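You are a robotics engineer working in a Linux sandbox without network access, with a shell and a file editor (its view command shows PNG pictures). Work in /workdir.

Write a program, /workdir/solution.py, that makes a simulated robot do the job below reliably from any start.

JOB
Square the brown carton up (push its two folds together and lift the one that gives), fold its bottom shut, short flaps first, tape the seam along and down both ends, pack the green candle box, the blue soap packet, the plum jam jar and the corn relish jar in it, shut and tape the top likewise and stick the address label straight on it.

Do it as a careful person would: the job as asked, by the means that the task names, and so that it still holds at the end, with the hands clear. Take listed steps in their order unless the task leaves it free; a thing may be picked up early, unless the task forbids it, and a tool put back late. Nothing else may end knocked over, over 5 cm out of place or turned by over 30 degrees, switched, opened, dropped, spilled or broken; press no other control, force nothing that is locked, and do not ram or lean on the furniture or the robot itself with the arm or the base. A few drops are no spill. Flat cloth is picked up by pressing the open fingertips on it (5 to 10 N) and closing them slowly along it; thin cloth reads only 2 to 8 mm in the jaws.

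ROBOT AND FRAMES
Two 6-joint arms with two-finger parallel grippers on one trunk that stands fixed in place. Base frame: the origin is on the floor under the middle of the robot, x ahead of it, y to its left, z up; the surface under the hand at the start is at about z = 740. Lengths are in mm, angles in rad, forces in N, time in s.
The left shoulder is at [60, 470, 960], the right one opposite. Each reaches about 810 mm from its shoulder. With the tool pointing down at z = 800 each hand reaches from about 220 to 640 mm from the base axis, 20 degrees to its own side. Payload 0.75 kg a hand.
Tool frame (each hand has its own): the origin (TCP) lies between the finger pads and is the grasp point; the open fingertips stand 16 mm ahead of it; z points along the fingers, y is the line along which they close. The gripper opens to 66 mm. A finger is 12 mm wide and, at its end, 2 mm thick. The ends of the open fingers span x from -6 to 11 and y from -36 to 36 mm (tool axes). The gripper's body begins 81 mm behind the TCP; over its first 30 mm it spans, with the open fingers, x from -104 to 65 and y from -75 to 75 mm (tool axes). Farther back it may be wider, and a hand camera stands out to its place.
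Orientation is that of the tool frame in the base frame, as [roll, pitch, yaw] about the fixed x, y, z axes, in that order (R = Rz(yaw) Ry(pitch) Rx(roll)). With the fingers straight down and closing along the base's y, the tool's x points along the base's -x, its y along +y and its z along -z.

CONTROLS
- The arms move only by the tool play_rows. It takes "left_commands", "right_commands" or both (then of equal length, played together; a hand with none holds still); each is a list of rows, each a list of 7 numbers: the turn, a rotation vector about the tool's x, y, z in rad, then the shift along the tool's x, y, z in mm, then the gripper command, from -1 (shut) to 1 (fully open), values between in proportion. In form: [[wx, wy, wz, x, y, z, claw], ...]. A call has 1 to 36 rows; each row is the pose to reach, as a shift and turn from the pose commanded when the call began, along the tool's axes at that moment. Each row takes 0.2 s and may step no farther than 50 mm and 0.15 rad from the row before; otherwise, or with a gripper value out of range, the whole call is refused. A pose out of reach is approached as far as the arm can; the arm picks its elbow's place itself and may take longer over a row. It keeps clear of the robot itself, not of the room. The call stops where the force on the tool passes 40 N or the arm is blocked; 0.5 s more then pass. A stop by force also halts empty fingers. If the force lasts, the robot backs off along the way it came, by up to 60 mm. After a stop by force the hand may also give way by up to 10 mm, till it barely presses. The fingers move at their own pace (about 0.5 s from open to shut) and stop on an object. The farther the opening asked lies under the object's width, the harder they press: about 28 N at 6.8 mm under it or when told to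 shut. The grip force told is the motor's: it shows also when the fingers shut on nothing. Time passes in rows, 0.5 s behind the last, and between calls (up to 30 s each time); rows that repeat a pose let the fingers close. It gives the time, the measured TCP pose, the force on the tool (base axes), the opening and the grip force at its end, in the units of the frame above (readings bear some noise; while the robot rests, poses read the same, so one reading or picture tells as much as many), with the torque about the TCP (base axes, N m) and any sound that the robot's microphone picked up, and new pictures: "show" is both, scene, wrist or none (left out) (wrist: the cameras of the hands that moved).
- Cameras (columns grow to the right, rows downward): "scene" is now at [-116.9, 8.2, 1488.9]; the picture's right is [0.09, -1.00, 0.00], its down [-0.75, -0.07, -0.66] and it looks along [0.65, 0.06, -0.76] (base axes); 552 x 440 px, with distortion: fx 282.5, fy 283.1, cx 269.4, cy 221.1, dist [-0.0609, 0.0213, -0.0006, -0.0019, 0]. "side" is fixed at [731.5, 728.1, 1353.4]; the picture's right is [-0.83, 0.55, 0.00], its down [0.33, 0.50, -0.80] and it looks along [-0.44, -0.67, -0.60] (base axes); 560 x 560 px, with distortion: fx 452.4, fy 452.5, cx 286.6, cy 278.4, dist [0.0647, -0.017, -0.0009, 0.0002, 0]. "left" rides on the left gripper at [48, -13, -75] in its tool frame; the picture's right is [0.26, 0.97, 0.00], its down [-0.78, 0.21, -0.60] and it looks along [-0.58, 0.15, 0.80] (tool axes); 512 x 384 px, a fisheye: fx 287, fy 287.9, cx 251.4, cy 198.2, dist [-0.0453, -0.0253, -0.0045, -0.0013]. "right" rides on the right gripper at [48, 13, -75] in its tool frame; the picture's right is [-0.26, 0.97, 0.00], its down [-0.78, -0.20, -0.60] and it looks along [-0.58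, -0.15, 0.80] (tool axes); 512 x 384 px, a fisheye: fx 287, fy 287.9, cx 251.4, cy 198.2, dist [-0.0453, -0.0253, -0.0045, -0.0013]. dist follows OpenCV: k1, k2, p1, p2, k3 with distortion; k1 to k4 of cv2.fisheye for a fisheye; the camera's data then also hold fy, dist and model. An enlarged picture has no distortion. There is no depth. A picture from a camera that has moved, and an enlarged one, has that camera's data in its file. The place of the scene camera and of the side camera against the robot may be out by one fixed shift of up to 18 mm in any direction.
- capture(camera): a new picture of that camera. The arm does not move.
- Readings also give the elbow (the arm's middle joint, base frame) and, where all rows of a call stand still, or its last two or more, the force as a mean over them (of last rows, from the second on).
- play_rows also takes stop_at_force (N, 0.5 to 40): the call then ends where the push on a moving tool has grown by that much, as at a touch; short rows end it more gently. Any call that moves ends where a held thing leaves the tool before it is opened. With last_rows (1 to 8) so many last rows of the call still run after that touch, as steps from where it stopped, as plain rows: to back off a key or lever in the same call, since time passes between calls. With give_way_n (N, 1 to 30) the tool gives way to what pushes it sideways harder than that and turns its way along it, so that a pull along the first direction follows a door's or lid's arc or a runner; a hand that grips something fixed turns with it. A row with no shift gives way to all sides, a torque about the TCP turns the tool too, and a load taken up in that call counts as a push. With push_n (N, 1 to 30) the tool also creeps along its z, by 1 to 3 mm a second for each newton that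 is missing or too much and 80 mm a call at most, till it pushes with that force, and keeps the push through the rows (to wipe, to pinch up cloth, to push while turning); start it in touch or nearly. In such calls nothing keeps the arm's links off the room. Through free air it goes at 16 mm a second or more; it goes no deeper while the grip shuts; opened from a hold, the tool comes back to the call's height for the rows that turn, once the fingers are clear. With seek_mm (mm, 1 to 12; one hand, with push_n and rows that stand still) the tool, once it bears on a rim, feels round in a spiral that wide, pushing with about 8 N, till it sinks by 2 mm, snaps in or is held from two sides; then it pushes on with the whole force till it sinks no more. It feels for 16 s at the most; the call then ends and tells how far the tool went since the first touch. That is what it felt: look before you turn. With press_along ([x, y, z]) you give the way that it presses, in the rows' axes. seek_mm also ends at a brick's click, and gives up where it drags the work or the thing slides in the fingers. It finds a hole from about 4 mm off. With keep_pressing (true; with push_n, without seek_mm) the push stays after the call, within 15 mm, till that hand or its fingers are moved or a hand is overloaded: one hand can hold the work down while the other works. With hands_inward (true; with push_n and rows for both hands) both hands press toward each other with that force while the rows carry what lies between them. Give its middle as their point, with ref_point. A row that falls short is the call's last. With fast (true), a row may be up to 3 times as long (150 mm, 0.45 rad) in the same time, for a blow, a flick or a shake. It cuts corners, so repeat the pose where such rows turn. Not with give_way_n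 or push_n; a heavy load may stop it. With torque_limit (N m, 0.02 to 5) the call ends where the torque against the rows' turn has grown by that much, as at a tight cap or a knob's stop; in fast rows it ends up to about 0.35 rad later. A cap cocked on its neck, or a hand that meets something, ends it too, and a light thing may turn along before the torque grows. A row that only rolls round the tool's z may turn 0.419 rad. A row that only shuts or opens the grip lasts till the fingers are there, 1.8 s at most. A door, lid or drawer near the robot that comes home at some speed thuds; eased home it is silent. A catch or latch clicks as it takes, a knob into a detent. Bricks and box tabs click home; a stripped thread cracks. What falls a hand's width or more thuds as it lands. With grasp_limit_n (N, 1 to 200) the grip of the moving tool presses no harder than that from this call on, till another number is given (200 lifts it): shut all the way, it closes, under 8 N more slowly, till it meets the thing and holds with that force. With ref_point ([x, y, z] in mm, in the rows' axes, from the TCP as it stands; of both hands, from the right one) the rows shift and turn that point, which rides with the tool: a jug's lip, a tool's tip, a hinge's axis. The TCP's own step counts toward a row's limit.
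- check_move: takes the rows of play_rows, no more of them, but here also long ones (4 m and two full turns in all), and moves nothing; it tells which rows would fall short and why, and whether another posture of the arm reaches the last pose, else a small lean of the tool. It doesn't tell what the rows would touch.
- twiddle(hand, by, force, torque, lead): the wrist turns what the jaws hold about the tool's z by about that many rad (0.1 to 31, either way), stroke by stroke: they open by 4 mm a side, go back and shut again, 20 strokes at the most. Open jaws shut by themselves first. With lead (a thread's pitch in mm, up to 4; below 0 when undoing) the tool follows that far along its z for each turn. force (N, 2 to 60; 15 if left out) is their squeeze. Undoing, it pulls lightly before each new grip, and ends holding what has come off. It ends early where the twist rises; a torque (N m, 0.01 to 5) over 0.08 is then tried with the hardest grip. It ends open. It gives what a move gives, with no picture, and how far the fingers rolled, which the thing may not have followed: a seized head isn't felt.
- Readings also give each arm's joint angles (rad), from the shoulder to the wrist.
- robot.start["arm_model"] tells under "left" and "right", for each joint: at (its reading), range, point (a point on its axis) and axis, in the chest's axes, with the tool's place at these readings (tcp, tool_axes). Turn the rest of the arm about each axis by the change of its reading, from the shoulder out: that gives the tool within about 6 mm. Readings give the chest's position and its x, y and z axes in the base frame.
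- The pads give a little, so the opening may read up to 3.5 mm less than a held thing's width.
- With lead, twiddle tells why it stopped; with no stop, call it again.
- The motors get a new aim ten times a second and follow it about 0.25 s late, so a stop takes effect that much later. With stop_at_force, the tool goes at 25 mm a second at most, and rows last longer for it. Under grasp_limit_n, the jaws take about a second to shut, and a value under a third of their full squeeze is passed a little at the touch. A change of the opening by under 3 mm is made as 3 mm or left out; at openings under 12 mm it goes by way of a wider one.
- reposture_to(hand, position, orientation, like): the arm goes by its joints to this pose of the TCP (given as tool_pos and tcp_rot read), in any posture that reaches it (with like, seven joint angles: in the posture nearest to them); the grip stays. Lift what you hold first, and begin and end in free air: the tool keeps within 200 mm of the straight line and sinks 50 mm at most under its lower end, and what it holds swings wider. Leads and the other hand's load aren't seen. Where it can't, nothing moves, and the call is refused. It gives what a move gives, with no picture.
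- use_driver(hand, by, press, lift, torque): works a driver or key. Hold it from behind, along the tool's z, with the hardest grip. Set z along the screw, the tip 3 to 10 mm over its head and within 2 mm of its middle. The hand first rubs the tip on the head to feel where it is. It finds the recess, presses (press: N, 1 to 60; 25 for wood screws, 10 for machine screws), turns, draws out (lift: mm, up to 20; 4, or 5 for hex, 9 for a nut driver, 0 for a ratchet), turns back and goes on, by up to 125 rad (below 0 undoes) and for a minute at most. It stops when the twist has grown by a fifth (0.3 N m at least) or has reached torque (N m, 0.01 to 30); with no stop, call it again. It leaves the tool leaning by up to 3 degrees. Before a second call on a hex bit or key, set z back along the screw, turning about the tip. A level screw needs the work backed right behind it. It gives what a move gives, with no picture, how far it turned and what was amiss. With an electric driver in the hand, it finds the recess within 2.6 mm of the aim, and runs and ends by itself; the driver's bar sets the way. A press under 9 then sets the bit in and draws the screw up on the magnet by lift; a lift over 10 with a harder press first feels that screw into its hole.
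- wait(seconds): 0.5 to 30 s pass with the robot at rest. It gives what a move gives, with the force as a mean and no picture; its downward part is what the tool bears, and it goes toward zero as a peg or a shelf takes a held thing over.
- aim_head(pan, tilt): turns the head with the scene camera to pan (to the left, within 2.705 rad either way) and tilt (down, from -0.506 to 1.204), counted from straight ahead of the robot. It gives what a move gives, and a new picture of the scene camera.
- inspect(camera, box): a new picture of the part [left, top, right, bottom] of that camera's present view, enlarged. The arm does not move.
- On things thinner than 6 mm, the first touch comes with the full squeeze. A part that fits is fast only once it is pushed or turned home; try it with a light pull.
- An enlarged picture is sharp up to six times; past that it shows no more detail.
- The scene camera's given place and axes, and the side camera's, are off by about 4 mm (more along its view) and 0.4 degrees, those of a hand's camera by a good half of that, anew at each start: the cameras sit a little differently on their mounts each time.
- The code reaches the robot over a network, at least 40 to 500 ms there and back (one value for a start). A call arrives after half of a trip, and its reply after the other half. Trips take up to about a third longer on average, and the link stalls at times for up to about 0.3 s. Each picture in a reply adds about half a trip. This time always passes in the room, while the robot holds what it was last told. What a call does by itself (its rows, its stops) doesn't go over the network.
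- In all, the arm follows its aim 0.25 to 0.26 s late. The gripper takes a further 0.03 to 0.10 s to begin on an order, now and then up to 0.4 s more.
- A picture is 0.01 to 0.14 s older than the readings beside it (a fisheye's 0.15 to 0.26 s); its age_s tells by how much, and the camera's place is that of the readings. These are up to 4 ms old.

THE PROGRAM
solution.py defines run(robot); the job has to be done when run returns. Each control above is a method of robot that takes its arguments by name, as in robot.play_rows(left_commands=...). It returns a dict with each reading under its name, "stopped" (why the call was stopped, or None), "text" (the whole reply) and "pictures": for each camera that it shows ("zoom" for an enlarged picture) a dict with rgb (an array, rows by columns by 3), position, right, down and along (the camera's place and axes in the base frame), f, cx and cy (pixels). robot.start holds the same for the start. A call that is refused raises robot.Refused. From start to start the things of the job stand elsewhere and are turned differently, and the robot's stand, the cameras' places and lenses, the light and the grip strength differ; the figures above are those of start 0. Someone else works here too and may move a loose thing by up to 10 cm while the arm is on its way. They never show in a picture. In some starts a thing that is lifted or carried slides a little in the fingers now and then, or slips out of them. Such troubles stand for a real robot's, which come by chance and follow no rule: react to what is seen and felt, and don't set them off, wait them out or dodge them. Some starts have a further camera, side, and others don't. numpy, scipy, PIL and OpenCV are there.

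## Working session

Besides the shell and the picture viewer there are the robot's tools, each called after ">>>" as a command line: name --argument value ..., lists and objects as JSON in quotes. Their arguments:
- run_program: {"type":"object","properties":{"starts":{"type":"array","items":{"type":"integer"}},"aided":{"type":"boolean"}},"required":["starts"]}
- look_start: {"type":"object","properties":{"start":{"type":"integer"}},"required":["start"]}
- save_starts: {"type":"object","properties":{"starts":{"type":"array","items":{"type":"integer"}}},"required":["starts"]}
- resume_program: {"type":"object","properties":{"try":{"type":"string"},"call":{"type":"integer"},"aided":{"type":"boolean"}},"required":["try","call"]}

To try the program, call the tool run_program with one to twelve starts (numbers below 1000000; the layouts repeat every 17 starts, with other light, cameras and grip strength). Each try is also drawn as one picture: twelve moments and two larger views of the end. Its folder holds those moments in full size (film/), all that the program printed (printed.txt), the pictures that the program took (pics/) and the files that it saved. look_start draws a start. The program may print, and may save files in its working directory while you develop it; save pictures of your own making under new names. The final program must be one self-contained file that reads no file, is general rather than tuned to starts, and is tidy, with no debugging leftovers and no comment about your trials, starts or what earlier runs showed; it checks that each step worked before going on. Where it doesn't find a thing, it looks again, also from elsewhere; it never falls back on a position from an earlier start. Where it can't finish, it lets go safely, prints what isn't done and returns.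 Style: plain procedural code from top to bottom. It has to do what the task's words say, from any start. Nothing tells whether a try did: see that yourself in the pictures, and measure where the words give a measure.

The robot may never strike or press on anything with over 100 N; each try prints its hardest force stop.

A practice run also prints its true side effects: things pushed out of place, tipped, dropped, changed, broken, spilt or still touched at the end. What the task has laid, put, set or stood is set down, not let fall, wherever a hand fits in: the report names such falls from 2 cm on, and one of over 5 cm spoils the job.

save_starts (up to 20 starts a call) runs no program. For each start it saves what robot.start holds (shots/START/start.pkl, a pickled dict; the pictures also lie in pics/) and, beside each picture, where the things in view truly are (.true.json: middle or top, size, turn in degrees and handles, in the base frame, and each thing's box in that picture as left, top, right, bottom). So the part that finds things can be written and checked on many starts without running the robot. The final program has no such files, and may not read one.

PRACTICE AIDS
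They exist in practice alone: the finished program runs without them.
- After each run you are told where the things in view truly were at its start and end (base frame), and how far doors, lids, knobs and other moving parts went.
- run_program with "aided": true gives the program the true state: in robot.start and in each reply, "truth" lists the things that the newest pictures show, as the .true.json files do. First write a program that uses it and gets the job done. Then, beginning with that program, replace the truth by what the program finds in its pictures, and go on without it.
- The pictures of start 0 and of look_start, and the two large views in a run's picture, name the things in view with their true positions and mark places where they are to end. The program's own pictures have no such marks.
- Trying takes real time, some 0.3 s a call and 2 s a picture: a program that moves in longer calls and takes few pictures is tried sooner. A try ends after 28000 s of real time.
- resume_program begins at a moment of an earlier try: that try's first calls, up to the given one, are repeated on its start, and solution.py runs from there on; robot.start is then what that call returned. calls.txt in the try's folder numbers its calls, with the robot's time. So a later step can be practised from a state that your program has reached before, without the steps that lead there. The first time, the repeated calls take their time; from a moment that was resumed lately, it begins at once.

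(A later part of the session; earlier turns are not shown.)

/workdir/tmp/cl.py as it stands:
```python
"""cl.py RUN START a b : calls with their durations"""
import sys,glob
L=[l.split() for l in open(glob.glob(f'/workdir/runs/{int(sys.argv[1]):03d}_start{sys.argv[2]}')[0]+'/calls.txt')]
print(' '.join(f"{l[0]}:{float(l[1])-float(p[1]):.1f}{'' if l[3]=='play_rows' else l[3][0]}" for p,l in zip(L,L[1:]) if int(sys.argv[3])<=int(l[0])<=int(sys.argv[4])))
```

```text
truly, at the start (base frame, mm): brown carton middle [393.0, 115.0, 742.0], turned -89.0 degrees; green candle box middle [403.0, 466.0, 760.0], turned 85.0 degrees; brown carton inside top [349.0, 114.0, 828.0], turned -89.0 degrees; blue soap packet middle [370.0, 341.0, 755.0], turned 16.0 degrees; plum jam jar middle [307.0, 489.0, 773.0], turned -89.0 degrees; corn relish jar middle [279.0, 276.0, 773.0], turned -155.0 degrees; address label middle [428.0, -322.0, 815.0], turned -59.0 degrees; brown carton back bottom flap middle [303.0, -57.0, 752.0], turned to 0.0 degrees (shut 90.0, open 0.0); brown carton front bottom flap middle [299.0, 113.0, 742.0], turned to 0.0 degrees (shut 90.0, open 0.0); brown carton left bottom flap middle [303.0, 148.0, 749.0], turned to 0.0 degrees (shut 90.0, open 0.0); brown carton right bottom flap middle [307.0, -92.0, 745.0], turned to -0.0 degrees (shut 90.0, open 0.0); brown carton back wall middle [397.0, -55.0, 752.0], turned to 178.0 degrees (shut 90.0, open 0.0); brown carton left wall middle [393.0, 150.0, 749.0], turned to 2.0 degrees (shut 90.0, open 0.0); brown carton right wall middle [397.0, -90.0, 745.0], turned to 2.0 degrees (shut 90.0, open 0.0); brown carton back top flap middle [490.0, -53.0, 752.0], turned to 0.0 degrees (shut 90.0, open 0.0);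 brown carton front top flap middle [487.0, 117.0, 742.0], turned to 0.0 degrees (shut 90.0, open 0.0)
truly, at the end (base frame, mm): brown carton middle [317.0, 74.0, 792.0], turned 43.0 degrees; green candle box middle [434.0, -5.0, 767.0], turned 42.0 degrees; brown carton inside top [376.0, 11.0, 748.0], turned 43.0 degrees; blue soap packet middle [433.0, -15.0, 801.0], turned 41.0 degrees; plum jam jar middle [408.0, 70.0, 781.0], turned -137.0 degrees; corn relish jar middle [359.0, 25.0, 777.0], turned -110.0 degrees; address label middle [404.0, -21.0, 845.0], turned -48.0 degrees; label feeder middle [450.0, -308.0, 777.0], turned -59.0 degrees; red tape gun middle [547.0, 405.0, 769.0], turned -87.0 degrees
truly, parts that move: brown carton back bottom flap turns from 90 (shut) to 0 (open) degrees: 0 at the start, -13.3 to 90.5 on the way, 90 at the end; brown carton front bottom flap turns from 90 (shut) to 0 (open) degrees: 0 at the start, -0.4 to 90.7 on the way, 90 at the end; brown carton left bottom flap turns from 90 (shut) to 0 (open) degrees: 0 at the start, 0 to 171.1 on the way, 89.7 at the end; brown carton right bottom flap turns from 90 (shut) to 0 (open) degrees: -0 at the start, -0 to 172 on the way, 89.7 at the end; brown carton back wall turns from 90 (shut) to 0 (open) degrees: 178 at the start, 45 to 178 on the way, 89.5 at the end; brown carton left wall turns from 90 (shut) to 0 (open) degrees: 2 at the start, 2 to 135 on the way, 90.5 at the end; brown carton right wall turns from 90 (shut) to 0 (open) degrees: 2 at the start, 2 to 135 on the way, 90.5 at the end; brown carton back top flap turns from 90 (shut) to 0 (open) degrees: 0 at the start, -78.9 to 90.4 on the way, 90.2 at the end
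stopped in row 5 (left hand): the force on the tool passed its limit at 43 N (the readings are from after the stop); the commanded pose is now the measured one
The carton is packed, taped and labelled.

start 302: the program ran to its end; ended at 1900 s after 1020 calls; force stops 20, the hardest at 60 N; side effects: none; picture: runs/150_start302/film.png
truly, at the start (base frame, mm): green candle box middle [461.0, 463.0, 760.0], turned -77.0 degrees; brown carton inside top [425.0, 98.0, 828.0], turned -109.0 degrees; blue soap packet middle [373.0, 302.0, 755.0], turned 78.0 degrees; plum jam jar middle [478.0, 327.0, 773.0], turned 92.0 degrees; corn relish jar middle [337.0, 486.0, 773.0], turned 129.0 degrees; address label middle [430.0, -314.0, 815.0], turned -68.0 degrees; brown carton back bottom flap middle [324.0, -47.0, 752.0], turned to 0.0 degrees (shut 90.0, open 0.0); brown carton back wall middle [413.0, -77.0, 752.0], turned to 178.0 degrees (shut 90.0, open 0.0); brown carton back top flap middle [502.0, -108.0, 752.0], turned to 0.0 degrees (shut 90.0, open 0.0); brown carton front bottom flap middle [379.0, 114.0, 742.0], turned to 0.0 degrees (shut 90.0, open 0.0); brown carton left bottom flap middle [394.0, 146.0, 749.0], turned to 0.0 degrees (shut 90.0, open 0.0); brown carton left wall middle [479.0, 117.0, 749.0], turned to 2.0 degrees (shut 90.0, open 0.0); brown carton front top flap middle [556.0, 53.0, 742.0], turned to 0.0 degrees (shut 90.0, open 0.0); brown carton left top flap middle [564.0, 87.0, 749.0], turned to 0.0 degrees (shut 90.0, open 0.0); label feeder middle [454.0, -304.0, 777.0], turned -68.0 degrees; red tape gun middle [603.0, 406.0, 769.0], turned -88.0 degrees
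truly, at the end (base frame, mm): brown carton middle [346.0, 82.0, 792.0], turned 43.0 degrees; green candle box middle [465.0, 2.0, 767.0], turned 44.0 degrees; brown carton inside top [405.0, 19.0, 748.0], turned 43.0 degrees; blue soap packet middle [469.0, -1.0, 802.0], turned -139.0 degrees; plum jam jar middle [445.0, 84.0, 781.0], turned 46.0 degrees; corn relish jar middle [393.0, 38.0, 777.0], turned 113.0 degrees; address label middle [437.0, -8.0, 845.0], turned -47.0 degrees; label feeder middle [454.0, -304.0, 777.0], turned -68.0 degrees
truly, parts that move: brown carton back bottom flap turns from 90 (shut) to 0 (open) degrees: 0 at the start, -17.8 to 90.4 on the way, 90 at the end; brown carton back wall turns from 90 (shut) to 0 (open) degrees: 178 at the start, 45 to 178 on the way, 91 at the end; brown carton back top flap turns from 90 (shut) to 0 (open) degrees: 0 at the start, -83.6 to 90.3 on the way, 90.2 at the end; brown carton front bottom flap turns from 90 (shut) to 0 (open) degrees: 0 at the start, -1.2 to 90.4 on the way, 90 at the end; brown carton left bottom flap turns from 90 (shut) to 0 (open) degrees: 0 at the start, 0 to 172 on the way, 89.7 at the end; brown carton left wall turns from 90 (shut) to 0 (open) degrees: 2 at the start, 2 to 135 on the way, 89 at the end; brown carton front top flap turns from 90 (shut) to 0 (open) degrees: 0 at the start, -88.3 to 90.4 on the way, 90.1 at the end; brown carton left top flap turns from 90 (shut) to 0 (open) degrees: 0 at the start, -0.1 to 163 on the way, 92.3 at the end
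d in row 4 (left hand): the force on the tool passed its limit at 49 N (the readings are from after the stop); the commanded pose is now the measured one
stopped in row 4 (left hand): the force on the tool passed its limit at 50 N (the readings are from after the stop); the commanded pose is now the measured one
check_gun: the red tape gun cannot be gripped
stopped in row 4 (left hand): the force on the tool passed its limit at 48 N (the readings are from after the stop); the commanded pose is now the measured one
stopped in row 4 (left hand): the force on the tool passed its limit at 50 N (the readings are from after the stop); the commanded pose is now the measured one
stopped in row 4 (left hand): the force on the tool passed its limit at 54 N (the readings are from after the stop); the commanded pose is now the measured one
stopped in row 4 (left hand): the force on the tool passed its limit at 48 N (the readings are from after the stop); the commanded pose is now the measured one
check_gun: the red tape gun cannot be gripped
stopped in row 4 (left hand): the force on the tool passed its limit at 57 N (the readings are from after the stop); the commanded pose is now the measured one
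stopped in row 4 (left hand): the force on the tool passed its limit at 51 N (the readings are from after the stop); the commanded pose is now the measured one
stopped in row 4 (left hand): the force on the tool passed its limit at 51 N (the readings are from after the stop); the commanded pose is now the measured one
stopped in row 4 (left hand): the force on the tool passed its limit at 60 N (the readings are from after the stop); the commanded pose is now the measured one
check_gun: the red tape gun cannot be gripped
stopped in row 4 (left hand): the force on the tool passed its limit at 48 N (the readings are from after the stop); the commanded pose is now the measured one
stopped in row 4 (left hand): the force on the tool passed its limit at 46 N (the readings are from after the stop); the commanded pose is now the measured one
stopped in row 4 (left hand): the force on the tool passed its limit at 48 N (the readings are from after the stop); the commanded pose is now the measured one
stopped in row 4 (left hand): the force on the tool passed its limit at 42 N (the readings are from after the stop); the commanded pose is now the measured one
check_gun: the red tape gun cannot be gripped
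check_gun: the red tape gun cannot be gripped
Not done: putting the tape gun back

start 303: the program ran to its end; ended at 336 s after 200 calls; force stops 6, the hardest at 52 N; side effects: none; picture: runs/150_start303/film.png
truly, at the start (base frame, mm): brown carton middle [348.0, -29.0, 742.0], turned -78.0 degrees; green candle box middle [390.0, 375.0, 760.0], turned 84.0 degrees; brown carton inside top [305.0, -39.0, 828.0], turned -78.0 degrees; blue soap packet middle [288.0, 239.0, 755.0], turned 179.0 degrees; plum jam jar middle [315.0, 392.0, 773.0], turned -75.0 degrees; corn relish jar middle [335.0, 171.0, 773.0], turned -80.0 degrees; address label middle [536.0, -420.0, 815.0], turned -112.0 degrees; brown carton left wall middle [341.0, 5.0, 749.0], turned to 2.0 degrees (shut 90.0, open 0.0); brown carton front bottom flap middle [257.0, -50.0, 742.0], turned to 0.0 degrees (shut 90.0, open 0.0); brown carton left bottom flap middle [253.0, -15.0, 749.0], turned to 0.0 degrees (shut 90.0, open 0.0); brown carton back wall middle [385.0, -195.0, 752.0], turned to 178.0 degrees (shut 90.0, open 0.0); brown carton front top flap middle [440.0, -9.0, 742.0], turned to 0.0 degrees (shut 90.0, open 0.0); brown carton left top flap middle [428.0, 24.0, 749.0], turned to 0.0 degrees (shut 90.0, open 0.0); brown carton back bottom flap middle [293.0, -216.0, 752.0], turned to 0.0 degrees (shut 90.0, open 0.0); brown carton back top flap middle [476.0, -175.0, 752.0], turned to 0.0 degrees (shut 90.0, open 0.0); brown carton right wall middle [393.0, -230.0, 745.0], turned to 2.0 degrees (shut 90.0, open 0.0)
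truly, at the end (base frame, mm): brown carton middle [517.0, -65.0, 742.0], turned -102.0 degrees; green candle box middle [390.0, 375.0, 760.0], turned 84.0 degrees; brown carton inside top [473.0, -55.0, 828.0], turned -102.0 degrees; blue soap packet middle [288.0, 239.0, 755.0], turned 179.0 degrees; plum jam jar middle [315.0, 392.0, 773.0], turned -75.0 degrees; corn relish jar middle [457.0, 259.0, 773.0], turned -80.0 degrees; address label middle [537.0, -420.0, 815.0], turned -112.0 degrees; label feeder middle [561.0, -430.0, 777.0], turned -112.0 degrees; brown carton right bottom flap middle [386.0, -242.0, 769.0], turned to 1.2 degrees (shut 90.0, open 0.0)
truly, parts that move: brown carton left wall turns from 90 (shut) to 0 (open) degrees: 2 at the start, 2 to 90.7 on the way, 17.9 at the end; brown carton front bottom flap turns from 90 (shut) to 0 (open) degrees: 0 at the start, 0 to 11.3 on the way, 1.2 at the end; brown carton left bottom flap turns from 90 (shut) to 0 (open) degrees: 0 at the start, 0 to 0 on the way, 0 at the end; brown carton back wall turns from 90 (shut) to 0 (open) degrees: 178 at the start, 89.3 to 178 on the way, 162.1 at the end; brown carton front top flap turns from 90 (shut) to 0 (open) degrees: 0 at the start, 0 to 0.5 on the way, 0.5 at the end; brown carton left top flap turns from 90 (shut) to 0 (open) degrees: 0 at the start, 0 to 0 on the way, 0 at the end; brown carton back bottom flap turns from 90 (shut) to 0 (open) degrees: 0 at the start, -7.1 to 0 on the way, -1.1 at the end; brown carton back top flap turns from 90 (shut) to 0 (open) degrees: 0 at the start, -9.8 to 0 on the way, -1 at the end
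open_carton: stopped in row 5 (right hand): the force on the tool passed its limit at 40 N (the readings are from after the stop); the commanded pose is now the measured one
open_carton: stopped in row 7 (right hand): the force on the tool passed its limit at 52 N (the readings are from after the stop); the commanded pose is now the measured one
open_carton: stopped in row 6 (right hand): the force on the tool passed its limit at 46 N (the readings are from after the stop); the commanded pose is now the measured one
open_carton: stopped in row 6 (right hand): the force on the tool passed its limit at 47 N (the readings are from after the stop); the commanded pose is now the measured one
open_carton: stopped in row 6 (right hand): the force on the tool passed its limit at 49 N (the readings are from after the stop); the commanded pose is now the measured one
open_carton: stopped in row 1 (right hand): the force on the tool passed its limit at 40 N (the readings are from after the stop); the commanded pose is now the measured one
Not done: squaring the carton up, shutting and taping the bottom, turning the carton over, packing the green candle box, packing the blue soap packet, packing the plum jam jar, packing the corn relish jar, shutting and taping the top, sticking the label on, putting the tape gun back

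start 304: the program ran to its end; ended at 1134 s after 620 calls; force stops 0; side effects: none; picture: runs/150_start304/film.png
truly, at the start (base frame, mm): brown carton middle [345.0, 48.0, 742.0], turned -75.0 degrees; green candle box middle [300.0, 455.0, 760.0], turned -8.0 degrees; brown carton inside top [302.0, 36.0, 828.0], turned -75.0 degrees; blue soap packet middle [450.0, 298.0, 755.0], turned -113.0 degrees; plum jam jar middle [313.0, 335.0, 773.0], turned -75.0 degrees; corn relish jar middle [274.0, 252.0, 773.0], turned -113.0 degrees; address label middle [401.0, -343.0, 815.0], turned -126.0 degrees; brown carton back wall middle [389.0, -116.0, 752.0], turned to 178.0 degrees (shut 90.0, open 0.0); brown carton back bottom flap middle [299.0, -141.0, 752.0], turned to 0.0 degrees (shut 90.0, open 0.0); brown carton left wall middle [336.0, 81.0, 749.0], turned to 2.0 degrees (shut 90.0, open 0.0); brown carton front bottom flap middle [254.0, 23.0, 742.0], turned to 0.0 degrees (shut 90.0, open 0.0); brown carton back top flap middle [480.0, -92.0, 752.0], turned to 0.0 degrees (shut 90.0, open 0.0); brown carton left bottom flap middle [249.0, 58.0, 749.0], turned to 0.0 degrees (shut 90.0, open 0.0); brown carton front top flap middle [435.0, 72.0, 742.0], turned to 0.0 degrees (shut 90.0, open 0.0); brown carton left top flap middle [422.0, 105.0, 749.0], turned to 0.0 degrees (shut 90.0, open 0.0); brown carton right top flap middle [485.0, -127.0, 745.0], turned to -0.0 degrees (shut 90.0, open 0.0)
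truly, at the end (base frame, mm): brown carton middle [314.0, 83.0, 792.0], turned 43.0 degrees; green candle box middle [440.0, 8.0, 767.0], turned -138.0 degrees; brown carton inside top [373.0, 19.0, 748.0], turned 43.0 degrees; blue soap packet middle [445.0, 6.0, 802.0], turned -136.0 degrees; plum jam jar middle [411.0, 75.0, 781.0], turned -96.0 degrees; corn relish jar middle [357.0, 35.0, 777.0], turned -131.0 degrees; address label middle [403.0, -9.0, 845.0], turned -47.0 degrees; label feeder middle [422.0, -358.0, 777.0], turned -126.0 degrees
truly, parts that move: brown carton back wall turns from 90 (shut) to 0 (open) degrees: 178 at the start, 45 to 178 on the way, 89.7 at the end; brown carton back bottom flap turns from 90 (shut) to 0 (open) degrees: 0 at the start, -13.2 to 90.5 on the way, 90 at the end; brown carton left wall turns from 90 (shut) to 0 (open) degrees: 2 at the start, 2 to 135 on the way, 90.3 at the end; brown carton front bottom flap turns from 90 (shut) to 0 (open) degrees: 0 at the start, -0.8 to 90.5 on the way, 90 at the end; brown carton back top flap turns from 90 (shut) to 0 (open) degrees: 0 at the start, -83.5 to 90.3 on the way, 90.2 at the end; brown carton left bottom flap turns from 90 (shut) to 0 (open) degrees: 0 at the start, 0 to 172 on the way, 89.7 at the end; brown carton front top flap turns from 90 (shut) to 0 (open) degrees: 0 at the start, -88.9 to 90.3 on the way, 90.1 at the end; brown carton left top flap turns from 90 (shut) to 0 (open) degrees: 0 at the start, 0 to 161.8 on the way, 93.3 at the end
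The carton is packed, taped and labelled.

start 305: the program ran to its end; ended at 1268 s after 663 calls; force stops 0; side effects: none; picture: runs/150_start305/film.png
truly, at the start (base frame, mm): green candle box middle [450.0, 439.0, 760.0], turned -88.0 degrees; brown carton inside top [315.0, 122.0, 828.0], turned -88.0 degrees; blue soap packet middle [396.0, 326.0, 755.0], turned 16.0 degrees; plum jam jar middle [299.0, 486.0, 773.0], turned -104.0 degrees; corn relish jar middle [288.0, 373.0, 773.0], turned 111.0 degrees; address label middle [448.0, -246.0, 815.0], turned -77.0 degrees; brown carton back wall middle [365.0, -46.0, 752.0], turned to 178.0 degrees (shut 90.0, open 0.0); brown carton back bottom flap middle [272.0, -49.0, 752.0], turned to 0.0 degrees (shut 90.0, open 0.0); brown carton back top flap middle [459.0, -42.0, 752.0], turned to 0.0 degrees (shut 90.0, open 0.0); brown carton left wall middle [358.0, 159.0, 749.0], turned to 2.0 degrees (shut 90.0, open 0.0); brown carton front bottom flap middle [266.0, 121.0, 742.0], turned to 0.0 degrees (shut 90.0, open 0.0); brown carton front top flap middle [453.0, 127.0, 742.0], turned to 0.0 degrees (shut 90.0, open 0.0); brown carton left bottom flap middle [268.0, 156.0, 749.0], turned to 0.0 degrees (shut 90.0, open 0.0); brown carton left top flap middle [448.0, 162.0, 749.0], turned to 0.0 degrees (shut 90.0, open 0.0); label feeder middle [474.0, -240.0, 777.0], turned -77.0 degrees; leaflet middle [743.0, 64.0, 873.0], turned -86.0 degrees
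truly, at the end (base frame, mm): brown carton middle [304.0, 97.0, 792.0], turned 42.0 degrees; green candle box middle [421.0, 16.0, 767.0], turned 41.0 degrees; brown carton inside top [361.0, 32.0, 748.0], turned 42.0 degrees; blue soap packet middle [422.0, 14.0, 802.0], turned 41.0 degrees; plum jam jar middle [397.0, 94.0, 781.0], turned -153.0 degrees; corn relish jar middle [345.0, 49.0, 777.0], turned 121.0 degrees; address label middle [388.0, 2.0, 845.0], turned -48.0 degrees; red tape gun middle [591.0, 493.0, 769.0], turned -96.0 degrees
truly, parts that move: brown carton back wall turns from 90 (shut) to 0 (open) degrees: 178 at the start, 45 to 178 on the way, 90.3 at the end; brown carton back bottom flap turns from 90 (shut) to 0 (open) degrees: 0 at the start, -13.5 to 90.5 on the way, 90 at the end; brown carton back top flap turns from 90 (shut) to 0 (open) degrees: 0 at the start, -77.8 to 90.3 on the way, 90.2 at the end; brown carton left wall turns from 90 (shut) to 0 (open) degrees: 2 at the start, 2 to 135 on the way, 89.7 at the end; brown carton front bottom flap turns from 90 (shut) to 0 (open) degrees: 0 at the start, -0.5 to 90.6 on the way, 90 at the end; brown carton front top flap turns from 90 (shut) to 0 (open) degrees: 0 at the start, -87.1 to 90.3 on the way, 90.1 at the end; brown carton left bottom flap turns from 90 (shut) to 0 (open) degrees: 0 at the start, 0 to 172 on the way, 89.7 at the end; brown carton left top flap turns from 90 (shut) to 0 (open) degrees: 0 at the start, 0 to 161.2 on the way, 91.1 at the end
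seal: stopped in row 12 (left hand): the held thing left the tool; the commanded pose is now the measured one
turn_top_up: the left hand fell short
the left hand fell short
The carton is packed, taped and labelled.
```

```bash
cd /workdir && head -c 1300 runs/150_start302/printed.txt | cut -c1-140; echo; python3 tmp/cl.py 150 303 60 200 | fold -w 200; ls runs/150_start303/pics/*.png | sed 's/.*\///' | tr '\n' ' '; cat tmp/pic.py | head -12; sed -n 1,250p work1.py
```

```text
seal: stopped in row 20 (left hand): the held thing left the tool; the commanded pose is now the measured one
stopped in row 4 (left hand): the force on the tool passed its limit at 40 N (the readings are from after the stop); the commanded pose is n
stopped in row 4 (left hand): the force on the tool passed its limit at 45 N (the readings are from after the stop); the commanded pose is n
stopped in row 4 (left hand): the force on the tool passed its limit at 42 N (the readings are from after the stop); the commanded pose is n
stopped in row 4 (left hand): the force on the tool passed its limit at 46 N (the readings are from after the stop); the commanded pose is n
check_gun: the red tape gun cannot be gripped
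stopped in row 4 (left hand): the force on the tool passed its limit at 56 N (the readings are from after the stop); the commanded pose is n
stopped in row 4 (left hand): the force on the tool passed its limit at 52 N (the readings are from after the stop); the commanded pose is n
stopped in row 4 (left hand): the force on the tool passed its limit at 49 N (the readings are from after the stop); the commanded pose is n
stopped in row 4 (left h

60:0.9 61:1.3 62:1.5 63:5.0 64:0.1i 65:1.1 66:0.9 67:1.3 68:0.8 69:0.9 70:0.9 71:0.9 72:0.9 73:0.9 74:1.0 75:1.8 76:1.3 77:0.2i 78:6.4 79:4.8 80:2.4 81:0.2i 82:1.1 83:0.9 84:1.2 85:1.1 86:0.9 87:0.9 8
8:1.1 89:0.9 90:0.8 91:0.9 92:0.9 93:0.9 94:1.1 95:1.1 96:1.1 97:0.9 98:0.9 99:0.9 100:0.9 101:0.9 102:0.9 103:0.9 104:0.9 105:0.9 106:1.4 107:1.7 108:1.4 109:1.9 110:1.9 111:1.8 112:1.9 113:1.3 114:1
.4 115:1.3 116:1.5 117:4.5 118:7.7 119:0.3i 120:0.8i 121:0.4i 122:4.5 123:0.2i 124:1.1 125:0.9 126:0.9 127:0.9 128:2.2 129:1.3 130:1.5 131:1.2 132:1.5 133:3.8 134:1.7 135:0.2i 136:0.9i 137:0.4i 138:4.
9 139:0.2i 140:1.0 141:0.9 142:0.9 143:0.9 144:2.0 145:1.3 146:1.5 147:1.2 148:1.5 149:4.1 150:1.7 151:0.2i 152:0.9i 153:0.4i 154:5.0 155:0.2i 156:1.1 157:0.9 158:0.9 159:0.9 160:2.0 161:1.3 162:1.5 1
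63:1.3 164:1.5 165:4.4 166:1.7 167:0.2i 168:0.9i 169:0.3i 170:5.5 171:0.2i 172:1.0 173:0.9 174:0.9 175:0.9 176:2.1 177:1.2 178:1.6 179:1.3 180:1.5 181:4.7 182:1.7 183:0.2i 184:0.8i 185:0.4i 186:5.6 18
7:0.2i 188:1.0 189:1.0 190:0.9 191:0.8 192:1.9 193:1.0 194:1.0 195:1.3 196:1.5 197:1.3 198:1.5 199:4.9 200:1.7
000_left.png 000_right.png 000_scene.png 000_side.png 004_scene.png 005_zoom.png 006_zoom.png 007_zoom.png 008_zoom.png 009_zoom.png 015_left.png 019_left.png 023_left.png 027_left.png 031_left.png 040_right.png 044_right.png 048_right.png 052_right.png 056_right.png 059_zoom.png 060_zoom.png 061_zoom.png 062_zoom.png 063_zoom.png 067_left.png 083_zoom.png 097_zoom.png 102_zoom.png 146_zoom.png 147_zoom.png 148_zoom.png 150_zoom.png 163_zoom.png 164_zoom.png 166_zoom.png 168_zoom.png 181_zoom.png 182_zoom.png 183_zoom.png 186_zoom.png 199_zoom.png 200_zoom.png 201_zoom.png 203_zoom.png 216_zoom.png 217_zoom.png 218_zoom.png 221_zoom.png """pic.py RUN START COLS SCALE call... : montage of the zooms taken at those calls"""
import sys,glob; sys.path.insert(0,'/workdir/tmp'); from mont import mont
def files(run,start,calls):
    d=glob.glob(f'/workdir/runs/{int(run):03d}_start{start}')[0]; L=[l.split() for l in open(d+'/calls.txt')]
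    cs=[int(l[0]) for l in L if l[3] in('inspect','capture','aim_head')]; fs=[f for f in sorted(glob.glob(d+'/pics/*.png')) if '/000_' not in f]
    m=dict(zip(cs[::-1],fs[::-1])); return [m[min(m,key=lambda k:abs(k-int(c)))] for c in calls]
if __name__=='__main__': mont(files(sys.argv[1],sys.argv[2],sys.argv[5:]),int(sys.argv[3]),'/workdir/tmp/m.png',float(sys.argv[4]))


# ------------------------------------------------- squaring and standing up

STATION_YAW = 35.0


def left_fold(wall, share):
    """Where the left fold is; once the carton is half open, it comes that share of the way to the right one."""
    box = WORLD['box']
    come = share * SHORT * np.diff(np.interp([box['wall'], wall], [48, 88], [0, 1]))[0]
    return box['middle'] + ((LONG + SHORT * cosd(box['wall'])) / 2 - come) * box['u']


def left_fold_keys(walls, share, swing, tilt, offset):
    """The edge of the shut left fingertips is at the left fold, which stays on the table."""
    u, n = box_axes()
    keys = []
    for wall in walls:
        point = left_fold(wall, share) + u + offset * n + np.interp(wall, [40, 52, 88], [5, 8.5, 11]) * Z
        R = turn(u, -tilt) @ turn(Z, swing) @ leaning(-u, max(19, wall - 56))
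        keys.append((point - R @ [11, 0, 16], R, 0))
    return keys


def right_fold_keys(walls, share, offset, flip):
    """The outer right fingertip sits in the groove of the right fold and leads it along its arc.

    From square on, the inner fingertip presses on top and the outer one lies behind the wall.
    """
    u, n = box_axes()

    def key(wall, radius, inward, up, lean, opening, finger):
        along = inward - LONG - 1 - radius * cosd(wall)
        point = left_fold(wall, share) + along * u + offset * n + (4.5 + radius * sind(wall) + up) * Z
        return tips_at(point, axes(u * sind(lean) - Z * cosd(lean), flip * u), opening, finger * flip)

    keys = []
    for wall in walls:
        if wall <= 88:
            keys.append(key(wall, SHORT - np.interp(wall, [30, 80], [0, 6]), 0, 0,
                            np.interp(wall, [20, 60], [15, 12]), 54, -1))
        elif wall == 89:
            keys.append(key(88, SHORT, 45, -3, -6, 44, 1))
        elif wall == 91:
            keys.append(key(88, SHORT, 57, -3, 25, OPEN, 1))
        else:
            keys.append(key(wall, SHORT, 55 - 28 * np.tan(np.radians(wall - 90)), -3, 25, OPEN, 1))
    return keys


def fold_path(hand, walls, way):
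    """From above the table beside the fold, then along its arc."""
    keys = (left_fold_keys if hand == 'left' else right_fold_keys)(np.maximum(walls, WORLD['box']['wall']), *way)
    out = 12 * SIDE[hand] * box_axes()[0]
    return [shifted(keys[0], out + 50 * Z), shifted(keys[0], out + 8 * Z), *keys,
            shifted(keys[-1], out + 10 * Z), shifted(keys[-1], 2 * out + 45 * Z)]


def fold_ways():
    """How each hand is best turned to its fold, and how the two share the way."""
    def best(hand, ways, walls):
        return ways[choose(hand, [fold_path(hand, walls, way) for way in ways])[0]]

    walls = [2, 8, 30, 60, 88, 89, 91, 128]
    shares = (0.8, 0.4, 0) if WORLD['box']['wall'] < 8 else (0, 0.4, 0.8)  # one that has sunk back has come its way
    offset = best('right', [(0.4, offset, flip) for offset in (0, 20, -20, 35) for flip in (1, -1)], walls)[1]
    left = best('left', [(share, swing, tilt, across) for swing in (0, -20, 20) for tilt in (0, 20, 35)
                         for share in shares for across in (0, 35, -25) if abs(across - offset) < 50],
                [2, 30, 55, 70, 88])
    return {'left': left, 'right': best('right', [(left[0], offset, flip) for flip in (1, -1)], walls)}


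def press_folds(force):
    for hand in HANDS:
        ARM[hand]['force'] = -force * SIDE[hand] * WORLD['box']['u']


def span():
    return np.linalg.norm(pose('left')[0] - pose('right')[0])


def leave_folds():
    u = WORLD['box']['u']
    ease(*HANDS)
    play({h: [shifted(aim(h), 14 * SIDE[h] * u + up * Z) for up in (4, 50)] for h in HANDS}, step=12)
    look_at_carton()


def free_carton():
    """Two fingertips press the carton flat and slide it out from under the robot's stand and away from the feeder."""
    def options():
        keys = [tips_at(WORLD['box']['middle'] - a * u + 10 * Z, leaning(heading(yaw), 0, flip), 50)
                for a in (70, 110, 30) for yaw in (50, 90, 10) for flip in (-1, 1)]
        up = (45 + SHORT * sind(WORLD['box']['wall'])) * Z
        return [[shifted(k, up), shifted(k, 9 * Z), k, shifted(k, way), shifted(k, way + up)] for k in keys]

    for _ in range(4):
        u, n = box_axes()
        ahead = 205 - WORLD['box']['middle'][0] + (LONG + SHORT) / 2 * abs(u[0]) + (HIGH / 2 + FLAP) * abs(n[0])
        low = [shifted(key, -10 * Z) for key in fold_path('right', [2, 8, 30], fold_ways()['right'])]
        aside = 18 - room_along('right', low, 'feeder')
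        if max(ahead, aside) < 10 and WORLD['box']['wall'] < 8:
            return
        way = (ahead > 0) * (ahead + 10) * X + (aside > 0) * (aside + 20) * u
        log('   option: drag', way)
        keys = approach({'right': options}, look_at_carton)['right']
        move('right', keys[1], step=20)
        feel({'right': -Z}, 30)
        bear('right', 11)
        nudge('right', way, step=7)
        note('dragged')
        ease('right')
        move('right', keys[-1])
        set_box(middle=WORLD['box']['middle'] + way)
        look_at_carton()


def lift_fold(ways, walls, height):
    """The left fingertips stand on the table; the right one pushes the carton against them and lifts.

    If the carton opens, this returns each hand's keys for the angles in walls, put right by what was felt.
    """
    keys = approach({h: lambda h=h: [fold_path(h, walls[h], ways[h])] for h in HANDS}, look_at_carton)
    u = WORLD['box']['u']
    play({h: k[1:2] for h, k in keys.items()}, step=20)
    if not feel({h: -Z for h in HANDS}, 39):
        raise Trouble('the hands do not feel the table')
    level = pose('right')[0][2] + height
    log('touch', *[(pose(h)[0] - keys[h][2][0])[2].round(1) for h in HANDS])
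    if (pose('right')[0] - keys['right'][2][0])[2] > -1:
        WORLD['blocks']['feeder'][1][:] += 10
        raise Trouble('the right hand has met something above the table')
    for along in (0, 7, 7):
        nudge('right', along * u + np.clip(level - pose('right')[0][2], -2, 2 if along else height) * Z, step=5)
    if not feel({'right': u}, 36):
        return None
    for force in (10, 20):
        press_folds(force)
        play({h: [aim(h)] for h in HANDS})
    note(f"squeezed at {pose('right')[0][2] - level + height:.1f}")
    keys = {h: [shifted(key, aim(h)[0] - k[2][0]) for key in k[2:]] for h, k in keys.items()}
    before = span()
    move('right', *keys['right'][1:3], step=8)
    press_folds(13)
    play({'left': [aim('left')], 'right': keys['right'][3:7]}, step=12)
    note(f'lifted {span() - before:.1f}'); peek()
    if -26 < span() - before < -6 and lag('left', Z) > -5 and (push('right', u) > 4 or DRY):
        return keys
    ease(*HANDS)
    play({'left': [aim('left')], 'right': keys['right'][5::-1]}, step=12)
    return None


def catch_fold(ways, walls, depth):
    """Take both folds of a carton that has sunk back half way, the right one from that far under its edge."""
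    keys = approach({h: lambda h=h: [fold_path(h, walls[h], ways[h])] for h in HANDS}, look_at_carton)
    u = WORLD['box']['u']
    keys['right'] = [shifted(key, -np.interp(i, [1, 2, 9, 20], [depth + 8, depth, depth, 0]) * Z)
                     for i, key in enumerate(keys['right'])]
    play({h: k[1:2] for h, k in keys.items()}, step=20)
    feel({'left': -Z}, 39)
    keys['left'] = [shifted(key, (pose('left')[0] - keys['left'][2][0] + 4) * Z) for key in keys['left']]
    play({h: k[2:3] for h, k in keys.items()}, step=6)
    press_folds(8)
    play({h: k[2:9] for h, k in keys.items()}, step=12)
    note('caught'); peek()
    return {h: k[2:] for h, k in keys.items()} if lag('left', -u) + lag('right', u) > -18 or DRY else None


def step_behind_wall(holding, behind):
    """The inner right fingertip holds the upper wall while the outer one steps over the edge."""
    ARM['right']['force'] = -8 * Z
    for _ in range(3):
        move('right', holding, step=8, bend=4)
        bear('right', 14); peek()
        jaws('right', OPEN); peek()
        move('right', *behind, step=8, bend=4)
        note('caged'); peek()
        if lag('right', -Z) < 22:
            return
    raise Trouble('the fingertip is not behind the wall')


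def square_up():
    """Push the folds together and lift the right one; bend the walls past square to set them."""
    rise = [2, *range(8, 89, 4)]
    walls = {'left': rise, 'right': [*rise, 89, 91, *range(92, 129, 4), *range(124, 99, -4)]}
    for height in (9, 10.5, 7.5, 12, 6, 9):
        ways = fold_ways()
        keys = (lift_fold if WORLD['box']['wall'] < 8 else catch_fold)(ways, walls, height)
        if keys:
            break
        leave_folds()
    else:
        raise Trouble('no fold gives')
    square, u = len(rise), WORLD['box']['u']
    for force, first, last in ((10, 7, 12), (6, 12, 17), (3, 17, square)):
        press_folds(force)
        play({h: k[first:last] for h, k in keys.items()}, step=14)
        note('arc')
    step_behind_wall(keys['right'][square], keys['right'][square + 1:square + 3])
    set_box(middle=left_fold(88, ways['left'][0]) - (LONG / 2 - 12 + SHORT / 2 * cosd(112)) * u, wall=112)
    ease('left')
    move('left', *keys['left'][-2:])
    park('left')
    bear('right', 13)
    for first in (square + 4, square + 8):
        move('right', *keys['right'][first:first + 4], step=12)
        bear('right', 12)
        note('bent'); peek()
    move('right', *keys['right'][square + 12:-2], step=12)
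    look_at_carton(walls=(0, -20, 20, -45, -70))
    if WORLD['box']['wall'] < 80:
        raise Trouble('the carton did not open')


def upper_wall():
    """The middle of the lying carton's upper wall."""
    box = WORLD['box']
    return (box['middle'] - SHORT / 2 * cosd(box['wall']) * box['u']
            + (SHORT * sind(box['wall']) + 1.5 * CARD) * Z)


def carrying_keys(slant, offset, delay, flip):
    """Pinch the upper bottom flap, then carry the carton, bottom up, to the station."""
    u, n = box_axes()
    start, goal = upper_wall(), WORLD['station']

    def key(wall, M, bent, opening):
        flap, normal = M @ [0, cosd(bent), sind(bent)], M @ [0, -sind(bent), cosd(bent)]
        point = wall + M @ [offset, HIGH / 2, 0] + (FLAP - 17) * flap
        return point, axes(M[:, 0] * sind(slant) - flap * cosd(slant), flip * normal), opening

    lying = np.c_[u, n, Z]
    pinch = key(start, lying, 22, OPEN)
    keys = [shifted(pinch, -55 * pinch[1][:, 2] - 20 * Z), shifted(pinch, -10 * Z), shifted(pinch, 0, 0)]
    for t, height in ((0, 125), (0.05, 175), (0.15, 190), (0.3, 200), (0.5, 200), (0.75, 190), (1, 170), (1, 132)):
        M = turn(Z, (STATION_YAW - yaw_of(u)) * t**delay) @ turn(u, 90 * t) @ lying
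        middle = (start + (goal - start) * t) * [1, 1, 0] + (TABLE + height) * Z
        keys.append(key(middle + M @ [-20 * t, 0, SHORT / 2], M, np.interp(t, [0.5, 1], [22, 3]), 0))
    return keys + [shifted(keys[-1], 0, OPEN), shifted(keys[-1], -55 * keys[-1][1][:, 2], OPEN)]


def stand_up():
    """The left hand keeps the carton open while the right one takes it and stands it up."""
    def holding(along):
        keys = [tips_at(upper_wall() + along * WORLD['box']['u'], slanting(azimuth, lean, flip), 0)
                for azimuth in (180, 210, 240) for lean in (25, 40) for flip in (1, -1)]
        return [[shifted(k, 45 * Z), shifted(k, -3 * Z), shifted(k, 60 * Z)] for k in keys]
```

View /workdir/runs/150_start303/film.png

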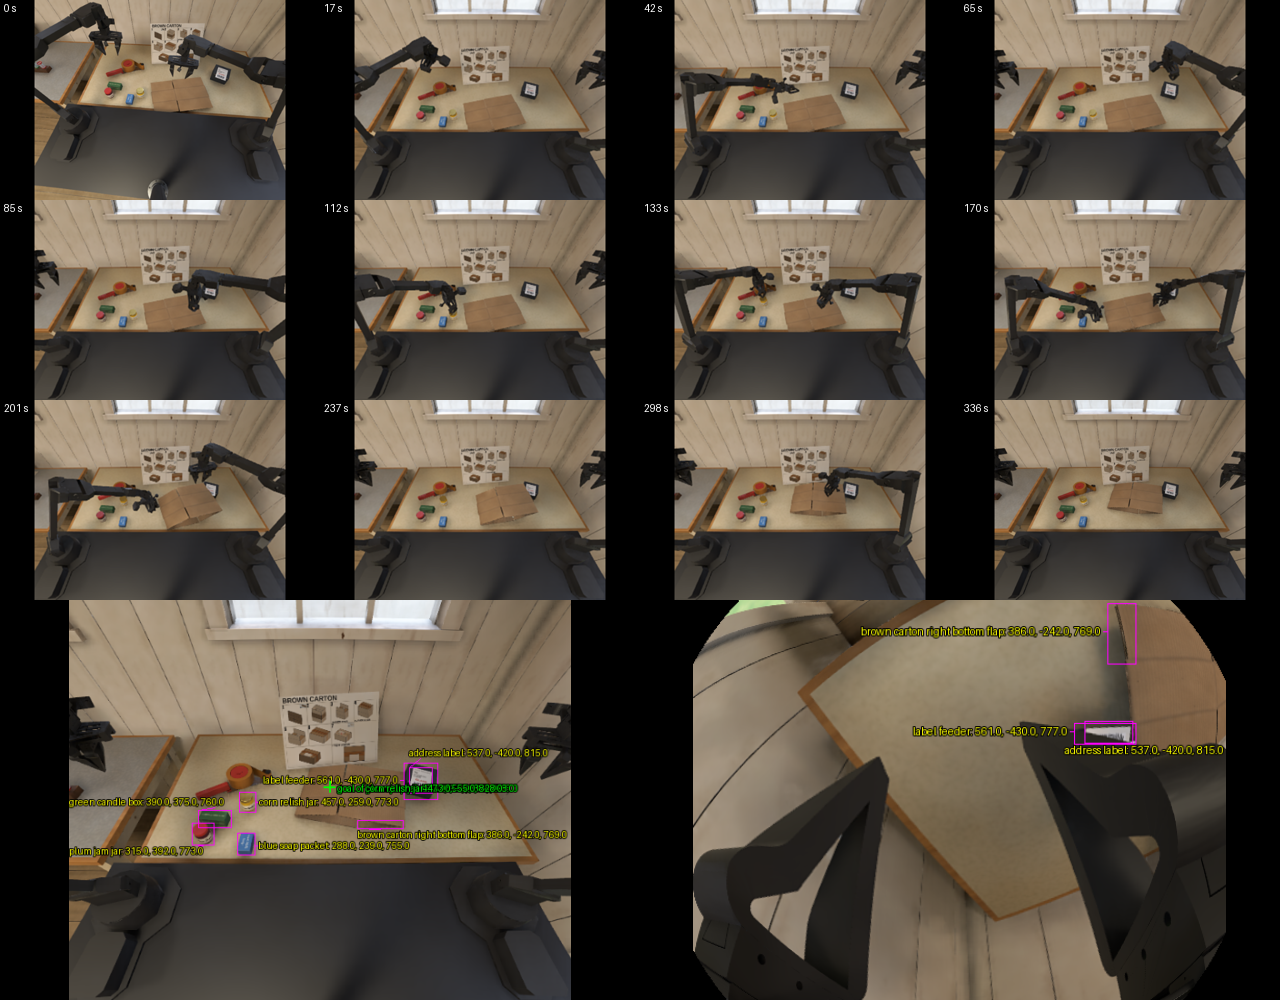

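```bash
cd /workdir; ls; wc -l *.py | tail -30; cat runs/150_start303/printed.txt | tail -40
```

```text
core.py
dev.py
dry.py
dry_more.py
fallback_101.py
fallback_120.py
fallback_124.py
fallback_132.py
final.py
final_137.py
final_145.py
final_149.py
final_solution.py
lib2.py
look1.py
mk.py
model.py
old
pics
runs
shots
sight.py
solution.py
stages.txt
start0
tmp
vis.py
work1.py
work2.py
work3.py
work4.py
work5.py
    571 core.py
    126 dev.py
     68 dry.py
      0 dry_more.py
   2281 fallback_101.py
   2499 fallback_120.py
   2499 fallback_124.py
   2511 fallback_132.py
     37 final.py
   2517 final_137.py
   2522 final_145.py
   2665 final_149.py
   2665 final_solution.py
    324 lib2.py
    303 look1.py
     17 mk.py
     58 model.py
    267 sight.py
   2665 solution.py
     26 vis.py
    477 work1.py
    379 work2.py
    350 work3.py
    152 work4.py
    148 work5.py
  26127 total
open_carton: stopped in row 5 (right hand): the force on the tool passed its limit at 40 N (the readings are from after the stop); the commanded pose is now the measured one
open_carton: stopped in row 7 (right hand): the force on the tool passed its limit at 52 N (the readings are from after the stop); the commanded pose is now the measured one
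open_carton: stopped in row 6 (right hand): the force on the tool passed its limit at 46 N (the readings are from after the stop); the commanded pose is now the measured one
open_carton: stopped in row 6 (right hand): the force on the tool passed its limit at 47 N (the readings are from after the stop); the commanded pose is now the measured one
open_carton: stopped in row 6 (right hand): the force on the tool passed its limit at 49 N (the readings are from after the stop); the commanded pose is now the measured one
open_carton: stopped in row 1 (right hand): the force on the tool passed its limit at 40 N (the readings are from after the stop); the commanded pose is now the measured one
Not done: squaring the carton up, shutting and taping the bottom, turning the carton over, packing the green candle box, packing the blue soap packet, packing the plum jam jar, packing the corn relish jar, shutting and taping the top, sticking the label on, putting the tape gun back
```

```bash
cd /workdir; grep -n "^def " work1.py work2.py; cat runs/150_start302/printed.txt | tail -30
```

```text
work1.py:8:def left_fold(wall, share):
work1.py:15:def left_fold_keys(walls, share, swing, tilt, offset):
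work1.py:26:def right_fold_keys(walls, share, offset, flip):
work1.py:52:def fold_path(hand, walls, way):
work1.py:60:def fold_ways():
work1.py:74:def press_folds(force):
work1.py:79:def span():
work1.py:83:def leave_folds():
work1.py:90:def free_carton():
work1.py:119:def lift_fold(ways, walls, height):
work1.py:155:def catch_fold(ways, walls, depth):
work1.py:171:def step_behind_wall(holding, behind):
work1.py:185:def square_up():
work1.py:218:def upper_wall():
work1.py:225:def carrying_keys(slant, offset, delay, flip):
work1.py:245:def stand_up():
work1.py:289:def open_carton():
work1.py:303:def front_wall():
work1.py:309:def draw_into_place(middle, yaw):
work1.py:330:def release_flap():
work1.py:335:def taping_place():
work1.py:346:def turn_for_taping():
work1.py:357:def squaring_keys(lean):
work1.py:375:def creasing_keys(end, first, roll, flip):
work1.py:390:def finish_crease(hand, keys, done):
work1.py:400:def crease(hand, end, first):
work1.py:406:def fold_bottom_short_flaps():
work1.py:435:def long_flap_keys(side, a, first, R):
work1.py:440:def front_flap_options(first):
work1.py:445:def back_flap_keys(first):
work1.py:453:def hold_seam(keys):
work1.py:467:def hold_taped_seam():
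work1.py:473:def fold_long_flaps():
work2.py:20:def gun_axes(yaw, dip, roll):
work2.py:24:def gun_key(roller, G):
work2.py:31:def taping_key(a, b, c, dip, twist=0, swing=0):
work2.py:38:def raising_keys(centre, yaw, toward, draw):
work2.py:57:def grip(name, options, width, skip=('arm',)):
work2.py:76:def leave_gun(place, yaw):
work2.py:84:def slide_gun(place, yaw):
work2.py:99:def hanging_keys(centre, G, flip):
work2.py:106:def turn_gun_over(place, yaw):
work2.py:122:def straighten_gun():
work2.py:138:def take_gun():
work2.py:158:def pried():
work2.py:163:def look_at_held_gun():
work2.py:191:def roll(*places, step=8):
work2.py:200:def aim_gun(*place):
work2.py:212:def on_seam(a, c):
work2.py:216:def press_roller(a, force):
work2.py:229:def tab_end():
work2.py:234:def bring_gun():
work2.py:247:def on_near_wall(a, c, twist=0):
work2.py:251:def tape_near_end():
work2.py:272:def tape_along():
work2.py:286:def tape_far_end():
work2.py:324:def lowering_keys():
work2.py:332:def put_gun_back():
work2.py:345:def is_bare(picture, places):
work2.py:357:def bare_places():
work2.py:367:def bottom_is_up():
work2.py:373:def tape_seam():
seal: stopped in row 20 (left hand): the held thing left the tool; the commanded pose is now the measured one
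stopped in row 4 (left hand): the force on the tool passed its limit at 40 N (the readings are from after the stop); the commanded pose is now the measured one
stopped in row 4 (left hand): the force on the tool passed its limit at 45 N (the readings are from after the stop); the commanded pose is now the measured one
stopped in row 4 (left hand): the force on the tool passed its limit at 42 N (the readings are from after the stop); the commanded pose is now the measured one
stopped in row 4 (left hand): the force on the tool passed its limit at 46 N (the readings are from after the stop); the commanded pose is now the measured one
check_gun: the red tape gun cannot be gripped
stopped in row 4 (left hand): the force on the tool passed its limit at 56 N (the readings are from after the stop); the commanded pose is now the measured one
stopped in row 4 (left hand): the force on the tool passed its limit at 52 N (the readings are from after the stop); the commanded pose is now the measured one
stopped in row 4 (left hand): the force on the tool passed its limit at 49 N (the readings are from after the stop); the commanded pose is now the measured one
stopped in row 4 (left hand): the force on the tool passed its limit at 50 N (the readings are from after the stop); the commanded pose is now the measured one
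check_gun: the red tape gun cannot be gripped
stopped in row 4 (left hand): the force on the tool passed its limit at 48 N (the readings are from after the stop); the commanded pose is now the measured one
stopped in row 4 (left hand): the force on the tool passed its limit at 50 N (the readings are from after the stop); the commanded pose is now the measured one
stopped in row 4 (left hand): the force on the tool passed its limit at 54 N (the readings are from after the stop); the commanded pose is now the measured one
stopped in row 4 (left hand): the force on the tool passed its limit at 48 N (the readings are from after the stop); the commanded pose is now the measured one
check_gun: the red tape gun cannot be gripped
stopped in row 4 (left hand): the force on the tool passed its limit at 57 N (the readings are from after the stop); the commanded pose is now the measured one
stopped in row 4 (left hand): the force on the tool passed its limit at 51 N (the readings are from after the stop); the commanded pose is now the measured one
stopped in row 4 (left hand): the force on the tool passed its limit at 51 N (the readings are from after the stop); the commanded pose is now the measured one
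stopped in row 4 (left hand): the force on the tool passed its limit at 60 N (the readings are from after the stop); the commanded pose is now the measured one
check_gun: the red tape gun cannot be gripped
stopped in row 4 (left hand): the force on the tool passed its limit at 48 N (the readings are from after the stop); the commanded pose is now the measured one
stopped in row 4 (left hand): the force on the tool passed its limit at 46 N (the readings are from after the stop); the commanded pose is now the measured one
stopped in row 4 (left hand): the force on the tool passed its limit at 48 N (the readings are from after the stop); the commanded pose is now the measured one
stopped in row 4 (left hand): the force on the tool passed its limit at 42 N (the readings are from after the stop); the commanded pose is now the measured one
check_gun: the red tape gun cannot be gripped
check_gun: the red tape gun cannot be gripped
Not done: putting the tape gun back
```

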